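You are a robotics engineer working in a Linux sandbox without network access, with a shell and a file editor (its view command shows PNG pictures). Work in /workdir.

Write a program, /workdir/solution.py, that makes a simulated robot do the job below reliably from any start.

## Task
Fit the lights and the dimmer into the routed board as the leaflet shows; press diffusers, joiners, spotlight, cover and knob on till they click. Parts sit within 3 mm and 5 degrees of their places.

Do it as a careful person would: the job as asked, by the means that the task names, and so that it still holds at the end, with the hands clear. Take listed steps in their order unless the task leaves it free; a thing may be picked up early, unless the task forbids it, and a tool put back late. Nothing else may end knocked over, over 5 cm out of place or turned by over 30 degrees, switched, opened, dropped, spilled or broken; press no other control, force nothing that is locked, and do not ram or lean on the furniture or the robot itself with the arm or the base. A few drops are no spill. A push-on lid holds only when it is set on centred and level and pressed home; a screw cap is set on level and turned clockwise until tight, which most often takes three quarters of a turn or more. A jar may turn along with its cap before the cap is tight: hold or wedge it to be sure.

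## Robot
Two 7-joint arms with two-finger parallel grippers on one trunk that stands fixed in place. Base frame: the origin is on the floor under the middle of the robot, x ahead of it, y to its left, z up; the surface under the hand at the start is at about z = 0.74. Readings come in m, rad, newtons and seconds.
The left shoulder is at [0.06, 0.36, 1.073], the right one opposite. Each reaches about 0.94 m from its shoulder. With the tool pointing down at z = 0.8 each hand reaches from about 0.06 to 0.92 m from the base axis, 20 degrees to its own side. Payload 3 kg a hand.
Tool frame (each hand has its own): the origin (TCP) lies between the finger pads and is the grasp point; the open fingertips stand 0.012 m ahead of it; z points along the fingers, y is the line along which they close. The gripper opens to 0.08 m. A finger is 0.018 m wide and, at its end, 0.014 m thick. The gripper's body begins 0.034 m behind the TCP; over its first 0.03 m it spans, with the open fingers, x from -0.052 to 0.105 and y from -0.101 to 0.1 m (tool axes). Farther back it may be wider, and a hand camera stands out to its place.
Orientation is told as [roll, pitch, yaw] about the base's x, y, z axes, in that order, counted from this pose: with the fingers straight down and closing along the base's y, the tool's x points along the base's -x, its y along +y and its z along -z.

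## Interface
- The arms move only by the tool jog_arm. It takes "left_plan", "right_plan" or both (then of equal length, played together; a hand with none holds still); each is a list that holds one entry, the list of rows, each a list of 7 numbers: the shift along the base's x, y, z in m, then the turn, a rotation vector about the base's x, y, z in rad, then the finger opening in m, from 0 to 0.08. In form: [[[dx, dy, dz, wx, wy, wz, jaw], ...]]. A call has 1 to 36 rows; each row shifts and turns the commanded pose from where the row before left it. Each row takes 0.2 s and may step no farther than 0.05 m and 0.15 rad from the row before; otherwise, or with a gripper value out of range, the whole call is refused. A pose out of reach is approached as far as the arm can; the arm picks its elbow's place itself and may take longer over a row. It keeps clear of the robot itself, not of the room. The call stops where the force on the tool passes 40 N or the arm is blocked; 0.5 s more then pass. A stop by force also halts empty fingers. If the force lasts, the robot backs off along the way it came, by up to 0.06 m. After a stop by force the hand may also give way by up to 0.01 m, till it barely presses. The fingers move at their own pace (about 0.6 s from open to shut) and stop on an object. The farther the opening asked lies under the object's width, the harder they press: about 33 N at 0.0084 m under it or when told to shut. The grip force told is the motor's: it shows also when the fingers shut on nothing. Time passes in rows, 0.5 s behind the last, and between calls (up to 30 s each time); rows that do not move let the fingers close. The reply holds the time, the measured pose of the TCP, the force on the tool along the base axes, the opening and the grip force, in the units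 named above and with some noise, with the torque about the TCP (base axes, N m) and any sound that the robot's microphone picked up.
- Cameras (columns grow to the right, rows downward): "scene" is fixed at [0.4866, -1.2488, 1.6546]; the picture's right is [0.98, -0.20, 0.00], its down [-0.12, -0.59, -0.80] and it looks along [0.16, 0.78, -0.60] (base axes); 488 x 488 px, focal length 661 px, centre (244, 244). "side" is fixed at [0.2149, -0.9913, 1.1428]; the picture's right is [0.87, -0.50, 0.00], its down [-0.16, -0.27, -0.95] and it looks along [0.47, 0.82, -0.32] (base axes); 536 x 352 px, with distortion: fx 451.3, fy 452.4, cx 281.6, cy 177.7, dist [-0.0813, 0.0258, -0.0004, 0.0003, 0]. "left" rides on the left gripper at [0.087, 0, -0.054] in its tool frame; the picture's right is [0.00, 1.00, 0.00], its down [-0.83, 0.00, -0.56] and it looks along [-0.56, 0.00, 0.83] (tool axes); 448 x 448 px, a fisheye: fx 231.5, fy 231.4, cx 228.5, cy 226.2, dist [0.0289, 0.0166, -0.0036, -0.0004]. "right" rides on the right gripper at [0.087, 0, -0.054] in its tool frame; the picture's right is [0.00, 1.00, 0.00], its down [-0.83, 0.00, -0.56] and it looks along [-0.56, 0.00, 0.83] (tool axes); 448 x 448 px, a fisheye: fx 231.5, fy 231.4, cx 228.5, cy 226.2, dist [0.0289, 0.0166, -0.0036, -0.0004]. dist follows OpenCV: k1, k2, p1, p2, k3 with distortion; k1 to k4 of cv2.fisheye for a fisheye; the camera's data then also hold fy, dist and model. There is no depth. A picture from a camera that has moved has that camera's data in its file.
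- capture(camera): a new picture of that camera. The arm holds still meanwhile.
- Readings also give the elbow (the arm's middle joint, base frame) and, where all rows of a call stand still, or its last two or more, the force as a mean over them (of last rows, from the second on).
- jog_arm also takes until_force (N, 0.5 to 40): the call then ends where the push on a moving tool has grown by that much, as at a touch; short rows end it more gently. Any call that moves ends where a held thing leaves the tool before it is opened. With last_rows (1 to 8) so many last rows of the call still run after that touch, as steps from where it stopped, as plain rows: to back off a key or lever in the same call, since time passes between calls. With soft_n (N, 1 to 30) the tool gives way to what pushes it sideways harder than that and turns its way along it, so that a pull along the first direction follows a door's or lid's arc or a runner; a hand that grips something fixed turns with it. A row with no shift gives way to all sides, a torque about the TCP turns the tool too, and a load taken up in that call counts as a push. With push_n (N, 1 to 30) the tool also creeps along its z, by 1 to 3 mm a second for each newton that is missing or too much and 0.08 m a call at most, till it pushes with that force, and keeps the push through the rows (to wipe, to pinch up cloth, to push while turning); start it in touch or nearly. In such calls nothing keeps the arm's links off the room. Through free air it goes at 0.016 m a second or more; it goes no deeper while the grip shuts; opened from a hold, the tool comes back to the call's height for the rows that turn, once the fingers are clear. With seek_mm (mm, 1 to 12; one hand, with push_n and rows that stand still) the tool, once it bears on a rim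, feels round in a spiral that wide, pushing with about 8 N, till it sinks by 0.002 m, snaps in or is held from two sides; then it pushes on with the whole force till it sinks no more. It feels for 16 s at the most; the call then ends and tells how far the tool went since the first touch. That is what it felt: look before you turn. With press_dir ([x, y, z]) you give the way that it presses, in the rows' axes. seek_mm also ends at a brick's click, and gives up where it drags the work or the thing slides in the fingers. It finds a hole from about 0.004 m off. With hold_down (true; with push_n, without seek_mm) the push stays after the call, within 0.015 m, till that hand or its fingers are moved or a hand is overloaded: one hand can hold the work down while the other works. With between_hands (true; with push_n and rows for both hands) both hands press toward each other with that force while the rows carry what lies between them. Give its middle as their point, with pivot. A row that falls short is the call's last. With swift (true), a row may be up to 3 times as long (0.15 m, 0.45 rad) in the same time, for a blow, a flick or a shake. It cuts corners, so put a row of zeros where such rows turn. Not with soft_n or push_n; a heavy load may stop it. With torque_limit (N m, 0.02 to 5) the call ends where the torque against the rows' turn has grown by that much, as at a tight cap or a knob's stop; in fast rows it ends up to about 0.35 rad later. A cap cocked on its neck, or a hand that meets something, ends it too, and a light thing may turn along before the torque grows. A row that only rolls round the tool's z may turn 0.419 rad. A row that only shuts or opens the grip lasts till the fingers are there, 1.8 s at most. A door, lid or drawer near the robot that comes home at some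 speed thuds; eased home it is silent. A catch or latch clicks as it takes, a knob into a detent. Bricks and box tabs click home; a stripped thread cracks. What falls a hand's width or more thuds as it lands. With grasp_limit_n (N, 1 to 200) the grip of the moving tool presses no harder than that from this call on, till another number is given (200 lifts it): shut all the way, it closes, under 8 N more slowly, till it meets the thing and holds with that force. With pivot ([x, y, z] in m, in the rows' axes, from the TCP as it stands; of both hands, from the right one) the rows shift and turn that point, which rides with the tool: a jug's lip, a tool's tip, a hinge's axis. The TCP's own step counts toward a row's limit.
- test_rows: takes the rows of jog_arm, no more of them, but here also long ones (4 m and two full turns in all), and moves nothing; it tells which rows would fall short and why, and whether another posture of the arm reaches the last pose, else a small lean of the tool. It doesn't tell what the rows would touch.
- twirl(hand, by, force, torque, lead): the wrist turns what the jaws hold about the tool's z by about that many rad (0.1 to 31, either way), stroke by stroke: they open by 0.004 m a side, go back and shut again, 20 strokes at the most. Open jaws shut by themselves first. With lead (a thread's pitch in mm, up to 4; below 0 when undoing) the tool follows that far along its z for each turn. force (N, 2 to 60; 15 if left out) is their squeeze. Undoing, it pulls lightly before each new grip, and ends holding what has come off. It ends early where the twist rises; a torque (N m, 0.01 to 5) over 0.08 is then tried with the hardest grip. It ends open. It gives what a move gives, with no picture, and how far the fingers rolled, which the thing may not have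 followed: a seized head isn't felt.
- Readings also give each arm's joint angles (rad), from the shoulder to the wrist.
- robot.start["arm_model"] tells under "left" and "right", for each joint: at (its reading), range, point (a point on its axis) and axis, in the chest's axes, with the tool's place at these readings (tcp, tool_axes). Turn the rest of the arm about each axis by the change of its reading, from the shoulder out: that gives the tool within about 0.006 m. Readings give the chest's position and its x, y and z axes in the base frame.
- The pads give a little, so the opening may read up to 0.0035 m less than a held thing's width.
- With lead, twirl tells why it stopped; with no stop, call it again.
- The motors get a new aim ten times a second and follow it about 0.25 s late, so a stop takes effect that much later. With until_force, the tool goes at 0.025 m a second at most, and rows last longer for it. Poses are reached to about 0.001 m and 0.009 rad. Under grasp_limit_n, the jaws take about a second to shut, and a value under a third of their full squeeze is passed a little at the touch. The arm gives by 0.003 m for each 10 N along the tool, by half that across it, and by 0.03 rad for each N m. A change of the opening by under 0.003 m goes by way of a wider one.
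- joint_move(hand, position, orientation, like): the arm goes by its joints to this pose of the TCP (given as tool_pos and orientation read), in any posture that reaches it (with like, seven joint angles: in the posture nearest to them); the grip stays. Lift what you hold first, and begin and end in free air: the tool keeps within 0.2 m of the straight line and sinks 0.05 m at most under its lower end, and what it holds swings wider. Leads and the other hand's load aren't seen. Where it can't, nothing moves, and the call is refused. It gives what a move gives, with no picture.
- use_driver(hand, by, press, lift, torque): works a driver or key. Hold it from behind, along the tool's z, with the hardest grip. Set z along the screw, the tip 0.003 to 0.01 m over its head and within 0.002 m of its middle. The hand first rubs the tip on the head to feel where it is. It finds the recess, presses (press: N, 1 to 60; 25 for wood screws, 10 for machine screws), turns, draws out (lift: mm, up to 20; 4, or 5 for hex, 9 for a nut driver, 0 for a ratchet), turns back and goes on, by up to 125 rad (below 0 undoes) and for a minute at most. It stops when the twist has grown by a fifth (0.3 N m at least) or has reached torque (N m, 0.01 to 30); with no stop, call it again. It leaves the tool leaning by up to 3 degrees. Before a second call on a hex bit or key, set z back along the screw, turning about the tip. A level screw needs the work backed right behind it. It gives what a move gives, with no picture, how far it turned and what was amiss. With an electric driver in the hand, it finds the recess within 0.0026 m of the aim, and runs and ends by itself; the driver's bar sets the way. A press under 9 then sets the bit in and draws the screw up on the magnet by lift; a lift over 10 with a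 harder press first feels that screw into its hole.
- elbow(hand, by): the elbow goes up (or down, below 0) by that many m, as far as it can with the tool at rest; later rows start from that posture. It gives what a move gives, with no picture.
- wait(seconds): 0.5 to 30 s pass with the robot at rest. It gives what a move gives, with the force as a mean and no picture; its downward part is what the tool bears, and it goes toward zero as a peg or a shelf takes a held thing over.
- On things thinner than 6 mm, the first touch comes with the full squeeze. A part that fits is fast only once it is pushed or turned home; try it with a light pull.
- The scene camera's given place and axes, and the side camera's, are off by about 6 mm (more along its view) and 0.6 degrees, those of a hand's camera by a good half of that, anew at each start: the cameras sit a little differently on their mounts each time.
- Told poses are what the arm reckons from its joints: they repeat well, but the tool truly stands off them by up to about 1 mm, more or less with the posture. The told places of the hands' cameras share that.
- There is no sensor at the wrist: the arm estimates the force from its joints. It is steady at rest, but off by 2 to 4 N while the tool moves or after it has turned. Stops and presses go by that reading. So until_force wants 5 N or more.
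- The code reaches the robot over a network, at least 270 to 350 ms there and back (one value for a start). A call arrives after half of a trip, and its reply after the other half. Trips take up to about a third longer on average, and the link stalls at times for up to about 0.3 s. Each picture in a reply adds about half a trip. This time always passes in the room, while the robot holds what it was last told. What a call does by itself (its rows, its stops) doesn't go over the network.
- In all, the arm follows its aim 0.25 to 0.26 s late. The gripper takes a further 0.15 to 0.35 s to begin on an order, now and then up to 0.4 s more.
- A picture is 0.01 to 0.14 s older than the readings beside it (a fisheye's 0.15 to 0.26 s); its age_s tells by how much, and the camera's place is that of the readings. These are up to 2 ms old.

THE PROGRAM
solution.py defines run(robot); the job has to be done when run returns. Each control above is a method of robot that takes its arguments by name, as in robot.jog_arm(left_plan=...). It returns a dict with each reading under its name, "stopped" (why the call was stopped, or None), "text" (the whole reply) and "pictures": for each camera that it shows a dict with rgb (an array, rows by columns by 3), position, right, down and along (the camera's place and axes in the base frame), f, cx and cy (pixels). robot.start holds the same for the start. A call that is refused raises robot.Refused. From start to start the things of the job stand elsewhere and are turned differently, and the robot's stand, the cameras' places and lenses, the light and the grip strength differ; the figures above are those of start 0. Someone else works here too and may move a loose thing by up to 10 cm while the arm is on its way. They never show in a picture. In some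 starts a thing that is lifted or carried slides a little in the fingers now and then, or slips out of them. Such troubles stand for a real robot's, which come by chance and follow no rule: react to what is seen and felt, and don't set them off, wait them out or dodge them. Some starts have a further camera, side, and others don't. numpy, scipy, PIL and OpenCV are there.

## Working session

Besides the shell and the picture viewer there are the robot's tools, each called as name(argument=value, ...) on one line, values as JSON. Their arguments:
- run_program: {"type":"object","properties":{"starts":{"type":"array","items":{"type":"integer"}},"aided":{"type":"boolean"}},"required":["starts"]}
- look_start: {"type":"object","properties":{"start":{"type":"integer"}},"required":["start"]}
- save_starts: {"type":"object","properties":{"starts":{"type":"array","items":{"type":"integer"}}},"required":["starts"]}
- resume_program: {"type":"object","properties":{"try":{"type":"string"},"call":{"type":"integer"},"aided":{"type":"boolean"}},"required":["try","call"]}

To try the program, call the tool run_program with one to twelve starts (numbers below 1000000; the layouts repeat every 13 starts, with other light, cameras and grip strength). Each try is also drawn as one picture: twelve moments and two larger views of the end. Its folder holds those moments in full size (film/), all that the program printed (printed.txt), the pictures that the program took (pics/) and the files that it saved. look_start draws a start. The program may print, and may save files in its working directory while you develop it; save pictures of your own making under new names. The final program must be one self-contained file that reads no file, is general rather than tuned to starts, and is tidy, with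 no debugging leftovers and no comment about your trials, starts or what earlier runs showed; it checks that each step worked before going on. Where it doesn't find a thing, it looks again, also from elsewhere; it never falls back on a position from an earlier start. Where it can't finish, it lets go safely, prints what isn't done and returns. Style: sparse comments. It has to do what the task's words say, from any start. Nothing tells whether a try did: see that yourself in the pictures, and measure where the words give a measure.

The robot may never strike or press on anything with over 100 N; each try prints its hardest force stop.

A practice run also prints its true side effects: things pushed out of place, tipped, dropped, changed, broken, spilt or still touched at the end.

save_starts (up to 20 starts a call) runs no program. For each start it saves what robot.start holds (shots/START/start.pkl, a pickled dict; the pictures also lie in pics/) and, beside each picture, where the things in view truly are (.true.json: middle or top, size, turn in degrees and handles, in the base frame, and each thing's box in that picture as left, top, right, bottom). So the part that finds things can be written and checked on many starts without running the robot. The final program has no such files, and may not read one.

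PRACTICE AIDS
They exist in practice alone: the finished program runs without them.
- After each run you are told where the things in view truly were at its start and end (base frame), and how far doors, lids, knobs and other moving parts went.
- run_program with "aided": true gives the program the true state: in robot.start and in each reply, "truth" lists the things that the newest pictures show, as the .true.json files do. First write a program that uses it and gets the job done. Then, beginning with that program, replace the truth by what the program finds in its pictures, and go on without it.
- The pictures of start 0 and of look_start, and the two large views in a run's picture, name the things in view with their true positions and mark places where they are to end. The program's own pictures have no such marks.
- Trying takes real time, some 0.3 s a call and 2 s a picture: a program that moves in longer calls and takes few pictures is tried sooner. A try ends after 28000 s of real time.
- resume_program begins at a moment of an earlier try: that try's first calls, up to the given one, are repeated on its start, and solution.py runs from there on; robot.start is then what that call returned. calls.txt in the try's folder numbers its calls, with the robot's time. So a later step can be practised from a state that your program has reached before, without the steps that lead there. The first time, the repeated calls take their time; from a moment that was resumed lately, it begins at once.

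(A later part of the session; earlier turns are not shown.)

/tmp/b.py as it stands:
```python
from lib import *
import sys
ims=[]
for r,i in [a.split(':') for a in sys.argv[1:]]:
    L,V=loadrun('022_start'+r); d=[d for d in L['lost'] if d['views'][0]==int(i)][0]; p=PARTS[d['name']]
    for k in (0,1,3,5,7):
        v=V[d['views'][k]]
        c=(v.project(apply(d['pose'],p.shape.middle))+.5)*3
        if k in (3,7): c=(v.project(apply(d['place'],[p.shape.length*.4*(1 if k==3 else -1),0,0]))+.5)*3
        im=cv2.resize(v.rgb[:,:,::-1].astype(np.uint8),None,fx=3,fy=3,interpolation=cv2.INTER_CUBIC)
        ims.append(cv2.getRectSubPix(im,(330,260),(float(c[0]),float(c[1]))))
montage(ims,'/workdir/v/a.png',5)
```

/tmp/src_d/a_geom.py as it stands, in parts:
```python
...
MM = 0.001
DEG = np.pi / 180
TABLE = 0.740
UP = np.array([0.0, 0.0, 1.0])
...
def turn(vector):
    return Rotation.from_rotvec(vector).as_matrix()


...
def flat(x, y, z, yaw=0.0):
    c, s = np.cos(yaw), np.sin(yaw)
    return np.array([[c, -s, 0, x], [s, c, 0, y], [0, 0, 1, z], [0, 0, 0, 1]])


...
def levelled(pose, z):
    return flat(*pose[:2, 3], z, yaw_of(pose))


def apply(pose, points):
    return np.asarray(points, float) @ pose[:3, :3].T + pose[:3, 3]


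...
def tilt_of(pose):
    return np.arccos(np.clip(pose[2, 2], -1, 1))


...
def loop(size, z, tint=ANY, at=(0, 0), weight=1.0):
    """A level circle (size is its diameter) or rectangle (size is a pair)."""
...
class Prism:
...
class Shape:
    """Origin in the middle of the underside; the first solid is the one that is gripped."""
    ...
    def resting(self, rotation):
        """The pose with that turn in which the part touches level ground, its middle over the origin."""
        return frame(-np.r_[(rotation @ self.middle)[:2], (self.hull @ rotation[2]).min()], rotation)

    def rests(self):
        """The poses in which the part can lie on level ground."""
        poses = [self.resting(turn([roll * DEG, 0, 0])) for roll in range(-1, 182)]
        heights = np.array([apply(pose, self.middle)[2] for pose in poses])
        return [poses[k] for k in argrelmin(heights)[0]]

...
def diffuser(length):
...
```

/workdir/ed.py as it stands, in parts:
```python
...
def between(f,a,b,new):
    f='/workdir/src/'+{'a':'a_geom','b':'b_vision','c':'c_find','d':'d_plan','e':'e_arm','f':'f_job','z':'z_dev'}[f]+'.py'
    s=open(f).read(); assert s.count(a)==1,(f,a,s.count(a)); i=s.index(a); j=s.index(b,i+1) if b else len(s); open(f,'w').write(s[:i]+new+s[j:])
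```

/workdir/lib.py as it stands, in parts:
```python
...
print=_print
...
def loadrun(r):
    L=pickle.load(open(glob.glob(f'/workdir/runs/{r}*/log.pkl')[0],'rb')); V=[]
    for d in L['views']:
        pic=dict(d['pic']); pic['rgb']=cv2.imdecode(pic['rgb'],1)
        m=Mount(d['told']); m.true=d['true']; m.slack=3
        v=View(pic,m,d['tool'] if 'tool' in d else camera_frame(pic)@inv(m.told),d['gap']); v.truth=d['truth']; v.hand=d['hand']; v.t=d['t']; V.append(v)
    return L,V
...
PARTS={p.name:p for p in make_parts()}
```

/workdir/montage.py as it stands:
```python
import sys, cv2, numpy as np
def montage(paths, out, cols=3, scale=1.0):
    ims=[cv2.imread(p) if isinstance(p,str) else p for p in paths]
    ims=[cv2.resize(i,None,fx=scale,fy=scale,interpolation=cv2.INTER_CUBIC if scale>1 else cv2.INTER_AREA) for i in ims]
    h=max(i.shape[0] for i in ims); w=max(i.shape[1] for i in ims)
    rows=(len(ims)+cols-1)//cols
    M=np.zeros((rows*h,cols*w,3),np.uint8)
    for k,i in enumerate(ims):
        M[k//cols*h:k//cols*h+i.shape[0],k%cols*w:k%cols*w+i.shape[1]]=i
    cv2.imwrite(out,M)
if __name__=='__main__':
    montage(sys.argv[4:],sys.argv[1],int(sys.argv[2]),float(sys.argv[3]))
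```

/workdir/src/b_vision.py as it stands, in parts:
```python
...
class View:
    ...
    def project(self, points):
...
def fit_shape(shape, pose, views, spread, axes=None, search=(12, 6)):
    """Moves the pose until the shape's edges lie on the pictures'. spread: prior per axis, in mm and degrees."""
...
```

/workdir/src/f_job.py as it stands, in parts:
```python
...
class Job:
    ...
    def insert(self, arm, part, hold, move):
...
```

View /workdir/v/b.png

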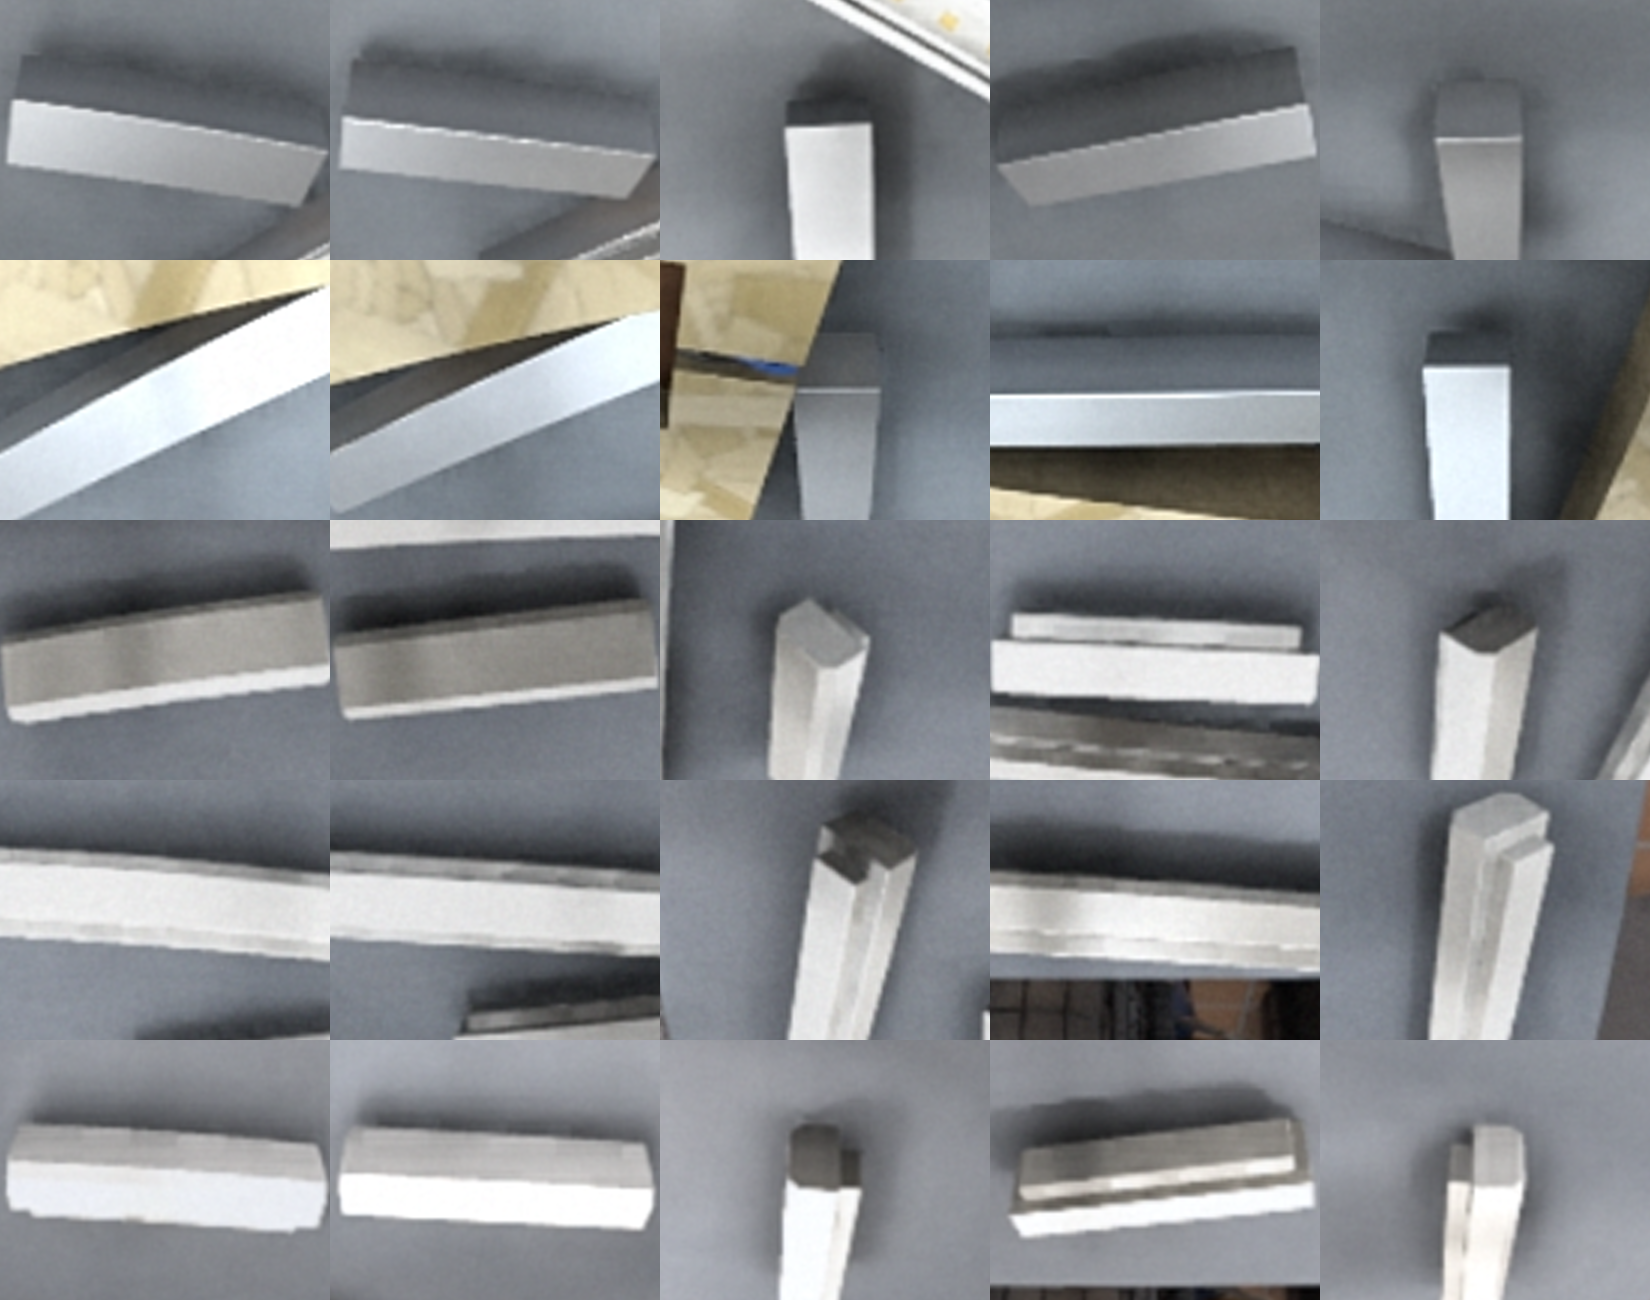

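View /workdir/v/a.png

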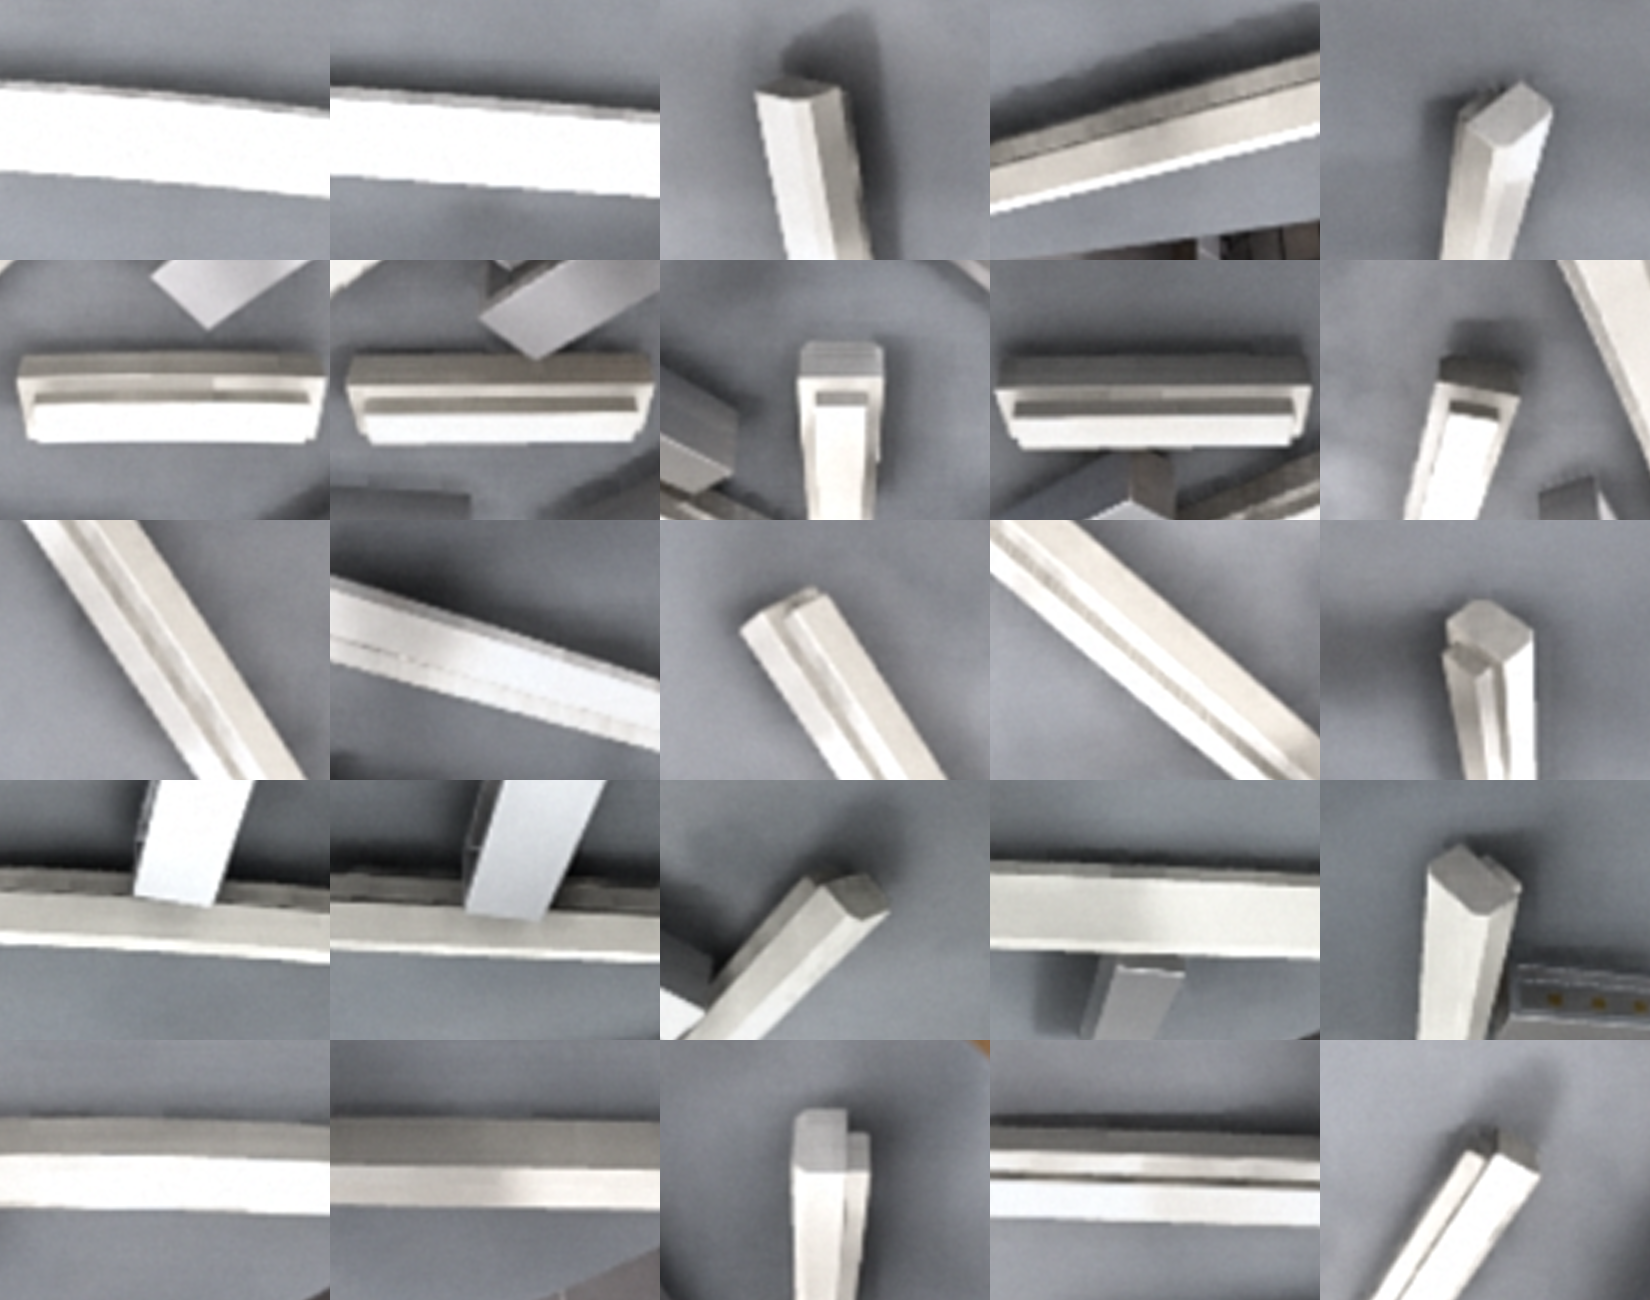

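```bash
cd /workdir && cat > /tmp/c.py <<'E'
from lib import *
import sys
ims=[]
print([round(tilt_of(r)/DEG) for r in PARTS['short diffuser'].shape.rests()])
for r,i in [a.split(':') for a in sys.argv[1:]]:
    L,V=loadrun('022_start'+r); d=[d for d in L['lost'] if d['views'][0]==int(i)][0]; p=PARTS[d['name']]
    mid=apply(d['pose'],p.shape.middle); ax=d['pose'][:3,0]; ax=ax*np.sign(ax@d['place'][:3,0]); 
    for k,s in ((3,1),(7,-1)):
        v=V[d['views'][k]]
        side=np.cross(UP,ax)
        yy,zz=np.meshgrid(np.linspace(-15,15,390),np.linspace(24,-3,351))
        pts=np.r_[mid[:2],TABLE]+s*ax*p.shape.length/2+yy[...,None]*MM*side+zz[...,None]*MM*UP
        px=v.project(pts).astype(np.float32)
        im=cv2.remap(v.rgb[:,:,::-1],px[...,0],px[...,1],cv2.INTER_CUBIC)
        im=((im-im.min())/(im.max()-im.min())*255).astype(np.uint8)
        for g in range(-15,16,5): im[::6,int((g+15)*12.97)]=(0,0,255)
        for g in range(0,24,5): im[int((24-g)*12.97),::6]=(0,0,255)
        ims.append(im)
montage(ims,'/workdir/v/a.png',4)
E
python /tmp/c.py 56:38 56:60 59:27 59:115 57:80 57:112 59:93 56:93
```

```text
[0, 56, 90, 180]
```

View /workdir/v/a.png

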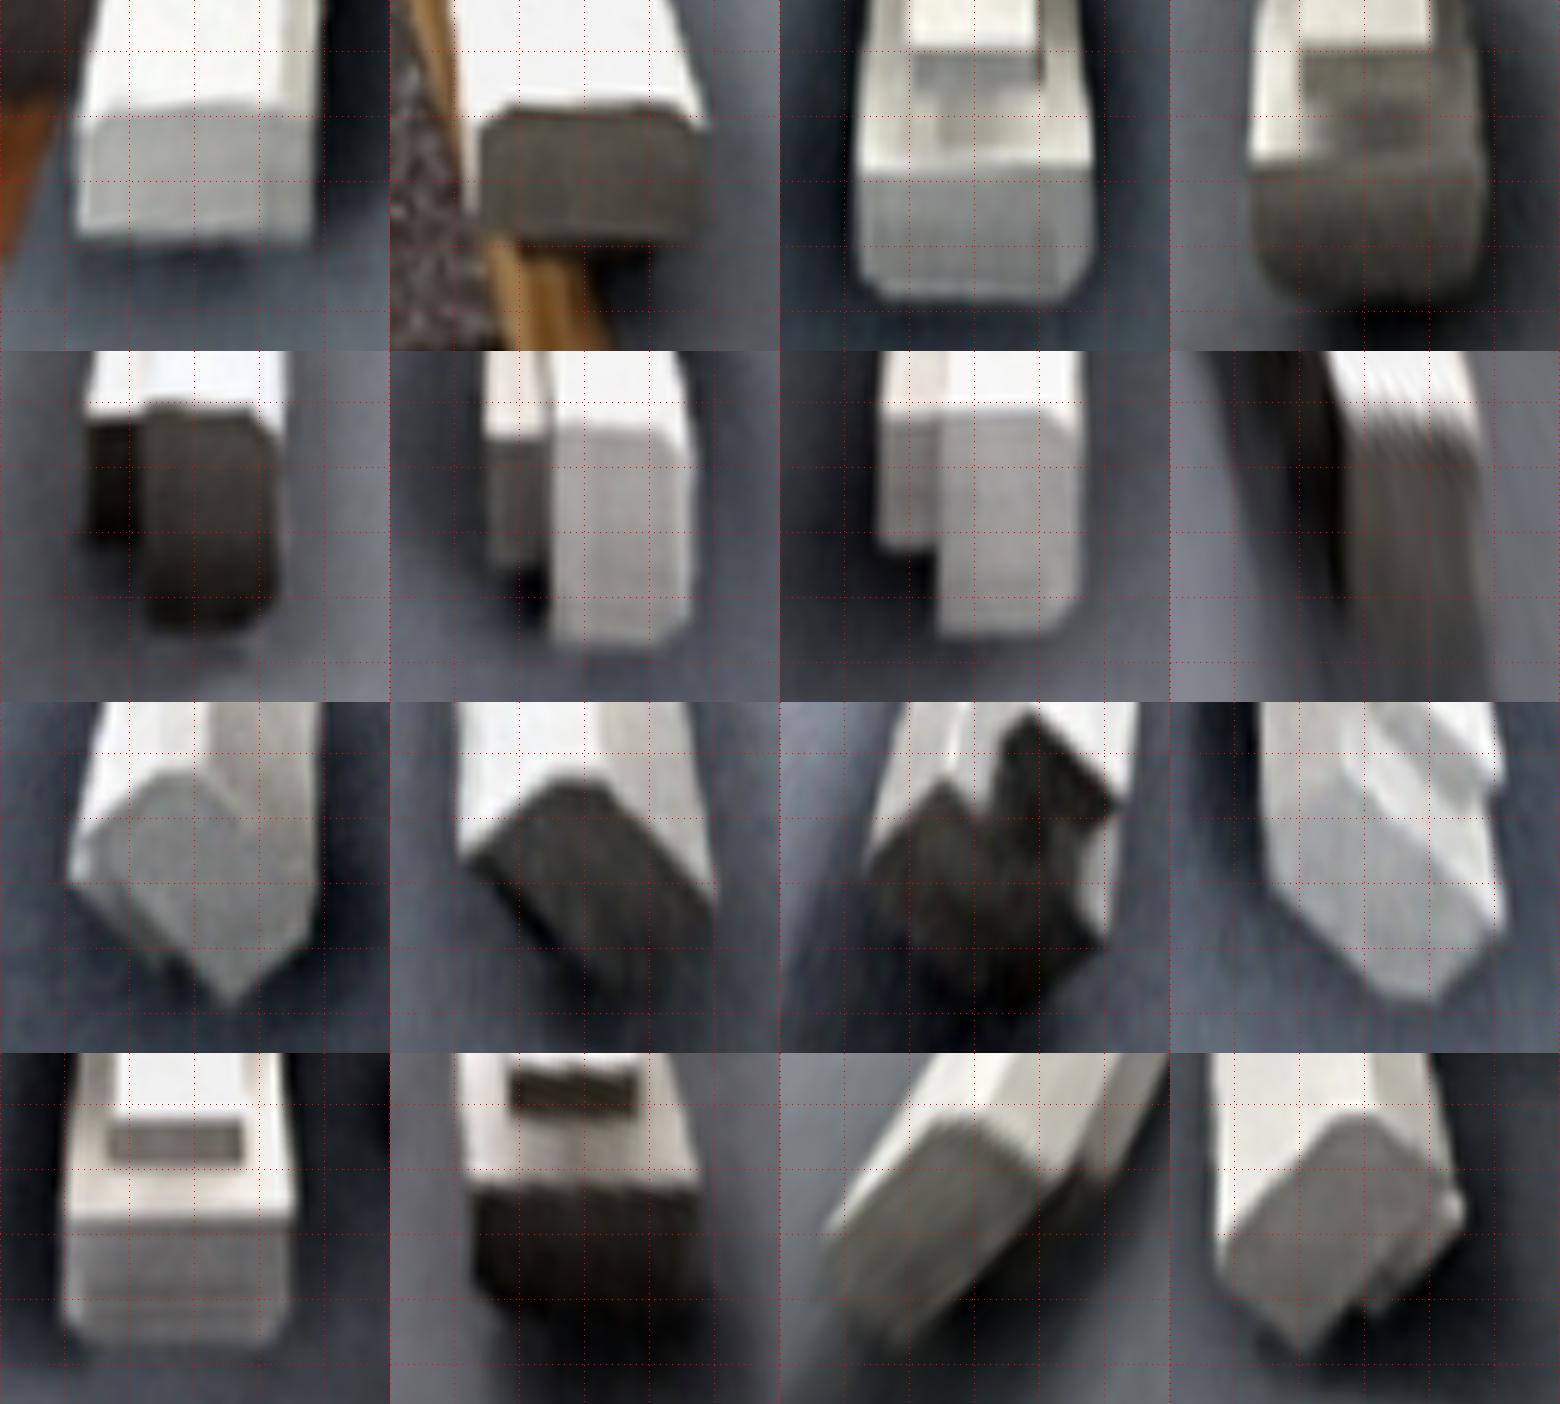

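```bash
cd /workdir && mv src/z_exp.py exps/topple.py && rm -rf /tmp/src_e && cp -r src /tmp/src_e && cat > t18.py <<'E'
from lib import *
import sys
def cases(runs):
    for r in runs:
        L,V=loadrun(r)
        for d in L['lost']:
            vs=[V[i] for i in d['views']]; p=PARTS[d['name']]
            ts=[t for v in vs for t in v.truth or [] if t['name'].endswith(d['name'])]
            t=min(ts,key=lambda t:norm(np.array(t['centre'][:2])-d['place'][:2,3]),default=None)
            if t is None or norm(np.array(t['centre'])-d['place'][:3,3])>0.03: continue
            for v,m in zip(vs,d['masks']): v.masks={3:cv2.imdecode(m,0)}
            yield r,d,vs,p,t
RUNS=['022_start%d'%s for s in (56,57,58,59)]
E
cat > /tmp/d.py <<'E'
import sys; sys.path.insert(0,'/workdir')
from t18 import *
def dif(length,ht=5,H=16,c=2.5,tw=10,tl=7,w=18):
    def facing(axis, rows): return rows[rows[:, 6 + axis] != 0]
    tongue=(length-tl,tw)
    return Shape([Prism((length,w),ht,H-c),Prism((length,w-2*c),H-c-1,H),Prism(tongue,0,ht+.5)],
       [facing(1,loop((length,w),H-c)),loop((length,w-2*c),H),loop((length,w),ht),loop(tongue,0),loop(tongue,ht,weight=.6)])
C=[]
for r,d,vs,p,t in cases(RUNS):
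    if 'diff' not in p.name or t['tilt']==24: continue
    sh=dif(p.shape.length/MM); rest=sh.resting(turn([t['tilt']*DEG,0,0]))
    f=max((fit_shape(sh,levelled(d['place'],TABLE)@flat(0,0,0,y)@rest,vs,(6,4,.3,.1,.1,3),d['place'],(16,8,4)) for y in (0,np.pi)),key=lambda f:f.evidence)
    print(r,d['views'][0],t['tilt'],'%.2f %.0f'%(f.support,f.evidence),t['foot_top_z'])
    C.append((p.shape.length/MM,f.pose,vs))
def score(**k):
    return np.mean([fit_shape(dif(l,**k),pose,vs,(1,1,1,.5,.2,.3),None,()).support for l,pose,vs in C])
k=dict(ht=5,H=16,c=2.5,tw=10,tl=7,w=18)
for it in range(2):
  for n in k:
    vals=k[n]+np.array([-1,-.5,-.25,0,.25,.5,1]); s=[score(**(k|{n:v})) for v in vals]; k[n]=vals[np.argmax(s)]; print(n,k[n],np.round(s,3).tolist())
E
time python /tmp/d.py
```

```text
022_start56 38 0 0.73 355 [0.74, 0.756]
022_start56 60 180 0.75 635 [0.74, 0.756]
022_start56 93 48 0.75 326 [0.737, 0.761]
022_start56 115 180 0.75 597 [0.74, 0.756]
022_start56 137 0 0.74 364 [0.74, 0.756]
022_start57 27 48 0.72 327 [0.737, 0.761]
022_start57 58 180 0.74 595 [0.74, 0.756]
022_start57 80 48 0.70 293 [0.737, 0.761]
022_start57 112 135 0.73 570 [0.738, 0.762]
022_start58 27 180 0.66 247 [0.74, 0.756]
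022_start58 49 180 0.56 232 [0.74, 0.756]
022_start59 27 90 0.61 240 [0.74, 0.758]
022_start59 49 48 0.60 234 [0.737, 0.761]
022_start59 71 180 0.79 562 [0.74, 0.756]
022_start59 93 180 0.59 229 [0.74, 0.756]
022_start59 115 90 0.57 234 [0.74, 0.758]
022_start59 137 180 0.60 343 [0.74, 0.756]
022_start59 159 180 0.55 187 [0.74, 0.756]
022_start59 181 135 0.80 492 [0.738, 0.762]
ht 5.25 [0.642, 0.666, 0.678, 0.683, 0.685, 0.678, 0.654]
H 16.0 [0.632, 0.67, 0.68, 0.685, 0.68, 0.671, 0.635]
c 2.5 [0.632, 0.668, 0.681, 0.685, 0.678, 0.66, 0.615]
tw 10.5 [0.626, 0.657, 0.671, 0.685, 0.694, 0.701, 0.699]
tl 7.25 [0.697, 0.699, 0.7, 0.701, 0.701, 0.7, 0.699]
w 18.0 [0.639, 0.681, 0.695, 0.701, 0.698, 0.687, 0.646]
ht 5.0 [0.673, 0.696, 0.701, 0.701, 0.693, 0.681, 0.648]
H 15.75 [0.664, 0.696, 0.703, 0.701, 0.693, 0.678, 0.639]
c 2.5 [0.654, 0.689, 0.7, 0.703, 0.695, 0.675, 0.627]
tw 10.75 [0.655, 0.684, 0.695, 0.703, 0.706, 0.704, 0.686]
tl 7.25 [0.704, 0.706, 0.706, 0.706, 0.706, 0.705, 0.704]
w 18.0 [0.639, 0.684, 0.698, 0.706, 0.706, 0.695, 0.657]
real	0m57.243s
user	1m1.217s
sys	0m1.678s
```

```bash
cd /workdir && cat ed.py && python - <<'E'
from ed import *
between('a','def diffuser(length):','JOINER = ','''def diffuser(length):
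    tongue, shoulders = (length - 7, 10.5), loop((length, 18), 13.5)
    return Shape([Prism((length, 18), 5, 13.5), Prism((length, 13), 12.5, 16), Prism((length - 7, 9), 0, 5.5)],
                 [shoulders[shoulders[:, 7] != 0], loop((length, 13), 16), loop((length, 18), 5),
                  loop(tongue, 0), loop(tongue, 5, weight=0.6)])


''')
E
sed -n '/^def diffuser/,/^JOINER/p' src/a_geom.py
cat > /tmp/e.py <<'E'
import sys; sys.path.insert(0,'/workdir')
from t18 import *
from multiprocessing import Pool
print([round(tilt_of(r)/DEG) for r in PARTS['short diffuser'].shape.rests()])
C=[c for c in cases(RUNS) if c[4]['tilt']!=24]
def one(i):
    r,d,vs,p,t=C[i]; out=[]
    for sub in ([0,2,4,6],[1,3,5,7]):
        w=[vs[k] for k in sub]; ev=[]
        for rest in p.shape.rests():
            for y in ((0,np.pi) if abs(rest[2,2])<.99 else (0,)):
                f=fit_shape(p.shape,levelled(d['place'],TABLE)@flat(0,0,0,y)@rest,w,(8,4,.3,.1,.1,min(12,.5/p.shape.length)),d['place'],(16,8,4))
                ev.append((f.evidence,round(tilt_of(rest)/DEG)*(1 if y==0 else -1)))
        ev.sort(reverse=True)
        out.append('%-42s'%(' '.join('%d:%.0f'%(a,e) for e,a in ev[:3])+(' BAD' if abs(abs(ev[0][1])-t['tilt'])>4 else '')))
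    return '%s %3d %-17s %3d | '%(r[-2:],d['views'][0],p.name,t['tilt'])+'| '.join(out)
with Pool(2) as P_: print('\n'.join(P_.map(one,range(len(C)))))
E
time OMP_NUM_THREADS=1 python /tmp/e.py
```

```text
def sub(f,a,b):
    f='/workdir/src/'+{'a':'a_geom','b':'b_vision','c':'c_find','d':'d_plan','e':'e_arm','f':'f_job','z':'z_dev'}[f]+'.py'
    s=open(f).read(); assert s.count(a)==1,(f,a,s.count(a)); open(f,'w').write(s.replace(a,b))
def between(f,a,b,new):
    f='/workdir/src/'+{'a':'a_geom','b':'b_vision','c':'c_find','d':'d_plan','e':'e_arm','f':'f_job','z':'z_dev'}[f]+'.py'
    s=open(f).read(); assert s.count(a)==1,(f,a,s.count(a)); i=s.index(a); j=s.index(b,i+1) if b else len(s); open(f,'w').write(s[:i]+new+s[j:])
def diffuser(length):
    tongue, shoulders = (length - 7, 10.5), loop((length, 18), 13.5)
    return Shape([Prism((length, 18), 5, 13.5), Prism((length, 13), 12.5, 16), Prism((length - 7, 9), 0, 5.5)],
                 [shoulders[shoulders[:, 7] != 0], loop((length, 13), 16), loop((length, 18), 5),
                  loop(tongue, 0), loop(tongue, 5, weight=0.6)])


JOINER = Shape([Prism(30, 0, 22)], [loop(30, 21), loop(30, 1), loop(11.5, 22.2, GOLD, weight=2)])
[0, 48, 90, 135, 180]
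56  16 short light bar     0 | 0:159 90:40 180:40                        | 0:145 180:40 90:33                        
56  27 medium light bar   90 | -90:60 90:59 180:-3                       | 90:73 -90:68 0:6                          
56  38 medium diffuser     0 | 0:207 48:62 -48:54                        | 0:147 -48:40 -90:23                       
56  49 long light bar      0 | 0:281 180:78 -90:76                       | 0:206 -90:53 180:53                       
56  60 long diffuser     180 | 180:370 0:178 90:121                      | 180:341 0:105 -90:82                      
56  71 short light bar    90 | 90:66 -90:63 180:5                        | 90:63 -90:61 0:16                         
56  82 medium light bar    0 | 0:145 180:35 90:29                        | 0:134 180:38 90:30                        
56  93 medium diffuser    48 | 48:168 0:57 135:55                        | 48:156 135:50 -48:37                      
56 104 long light bar     90 | -90:105 90:97 180:4                       | -90:99 90:92 180:2                        
56 115 long diffuser     180 | 180:329 0:181 90:103                      | 180:315 0:127 90:112                      
56 126 short light bar   180 | 0:70 180:39 90:20 BAD                     | 0:76 180:32 90:14 BAD                     
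56 137 medium diffuser     0 | 0:212 48:57 -90:42                        | 0:157 48:34 -48:23                        
57  16 short light bar     0 | 0:161 -90:41 180:38                       | 0:133 180:38 -90:37                       
57  27 short diffuser     48 | -48:178 0:73 -135:53                      | -48:158 48:55 -135:45                     
57  37 medium light bar    0 | 0:187 180:44 -90:43                       | 0:161 180:35 90:35                        
57  47 long light bar      0 | 0:265 -90:60 90:57                        | 0:200 90:67 180:42                        
57  58 long diffuser     180 | 180:356 0:177 90:96                       | 180:339 -135:124 0:123                    
57  69 short light bar     0 | 180:0 90:0 0:0 BAD                        | 180:0 90:0 0:0 BAD                        
57  80 short diffuser     48 | -48:145 0:63 -135:38                      | -48:152 48:61 -135:51                     
57  90 medium light bar    0 | 0:175 -90:38 180:36                       | 0:173 90:40 180:38                        
57 101 long light bar     90 | -90:128 90:104 180:7                      | -90:94 90:88 180:24                       
57 112 long diffuser     135 | 135:321 -135:166 -48:147                  | 135:293 -48:143 -135:108                  
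57 122 short light bar     0 | 180:0 90:0 0:0 BAD                        | 180:0 90:0 0:0 BAD                        
57 133 medium light bar    0 | 0:193 -90:52 180:50                       | 0:175 180:50 -90:31                       
58  16 short light bar     0 | 0:88 90:41 -90:39                         | 0:86 180:29 90:8                          
58  27 short diffuser    180 | 180:132 0:56 48:47                        | 180:139 0:53 135:52                       
58  38 medium light bar  180 | 0:48 180:48 90:29 BAD                     | 0:54 180:35 -90:16 BAD                    
58  49 medium diffuser   180 | 180:107 0:38 -48:20                       | 180:173 0:67 -90:32                       
58  71 short light bar     0 | 0:78 -90:35 90:21                         | 0:95 180:23 -90:9                         
59  16 short light bar     0 | 0:95 90:30 180:21                         | 0:71 -90:18 90:15                         
59  27 short diffuser     90 | -90:111 0:49 90:11                        | -90:141 0:46 90:45                        
59  38 medium light bar    0 | 0:112 90:29 -90:24                        | 0:103 90:24 180:22                        
59  49 medium diffuser    48 | -48:84 -135:41 0:28                       | -48:109 -135:37 48:32                     
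59  60 long light bar      0 | 0:204 90:63 -90:59                        | 0:151 -90:54 90:48                        
59  71 long diffuser     180 | 180:322 -48:103 48:85                     | 180:312 -48:94 0:83                       
59  82 short light bar    90 | 90:35 -90:26 180:3                        | -90:31 90:28 180:3                        
59  93 short diffuser    180 | 180:140 0:90 -90:60                       | 180:112 90:46 0:40                        
59 104 medium light bar   90 | 90:43 -90:41 180:-6                       | -90:50 90:25 180:-3                       
59 115 medium diffuser    90 | -90:91 180:36 0:22                        | -90:135 90:54 0:31                        
59 126 long light bar     90 | -90:91 90:79 180:-4                       | -90:94 90:69 180:-3                       
59 137 long diffuser     180 | 180:173 -48:106 48:88                     | 180:170 -48:92 0:87                       
59 148 short light bar     0 | 0:79 -90:27 90:22                         | 0:78 90:21 -90:18                         
59 159 short diffuser    180 | 180:104 0:83 90:18                        | 180:101 0:42 -90:40                       
59 170 medium light bar    0 | 0:102 90:26 -90:18                        | 0:83 180:19 90:10                         
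59 181 medium diffuser   135 | -135:254 135:123 -48:114                  | -135:233 135:96 -48:92                    
real	0m20.995s
user	0m33.049s
sys	0m2.393s
```

```bash
cd /workdir && sed -i 's/for k in (0,1,3,5,7)/for k in (0,1,4,5)/; s/montage(ims,\(.*\),5)/montage(ims,\1,4)/' /tmp/b.py && python /tmp/b.py 56:27 56:71 56:104 57:101 59:82 59:104
```

```text
(no output)
```

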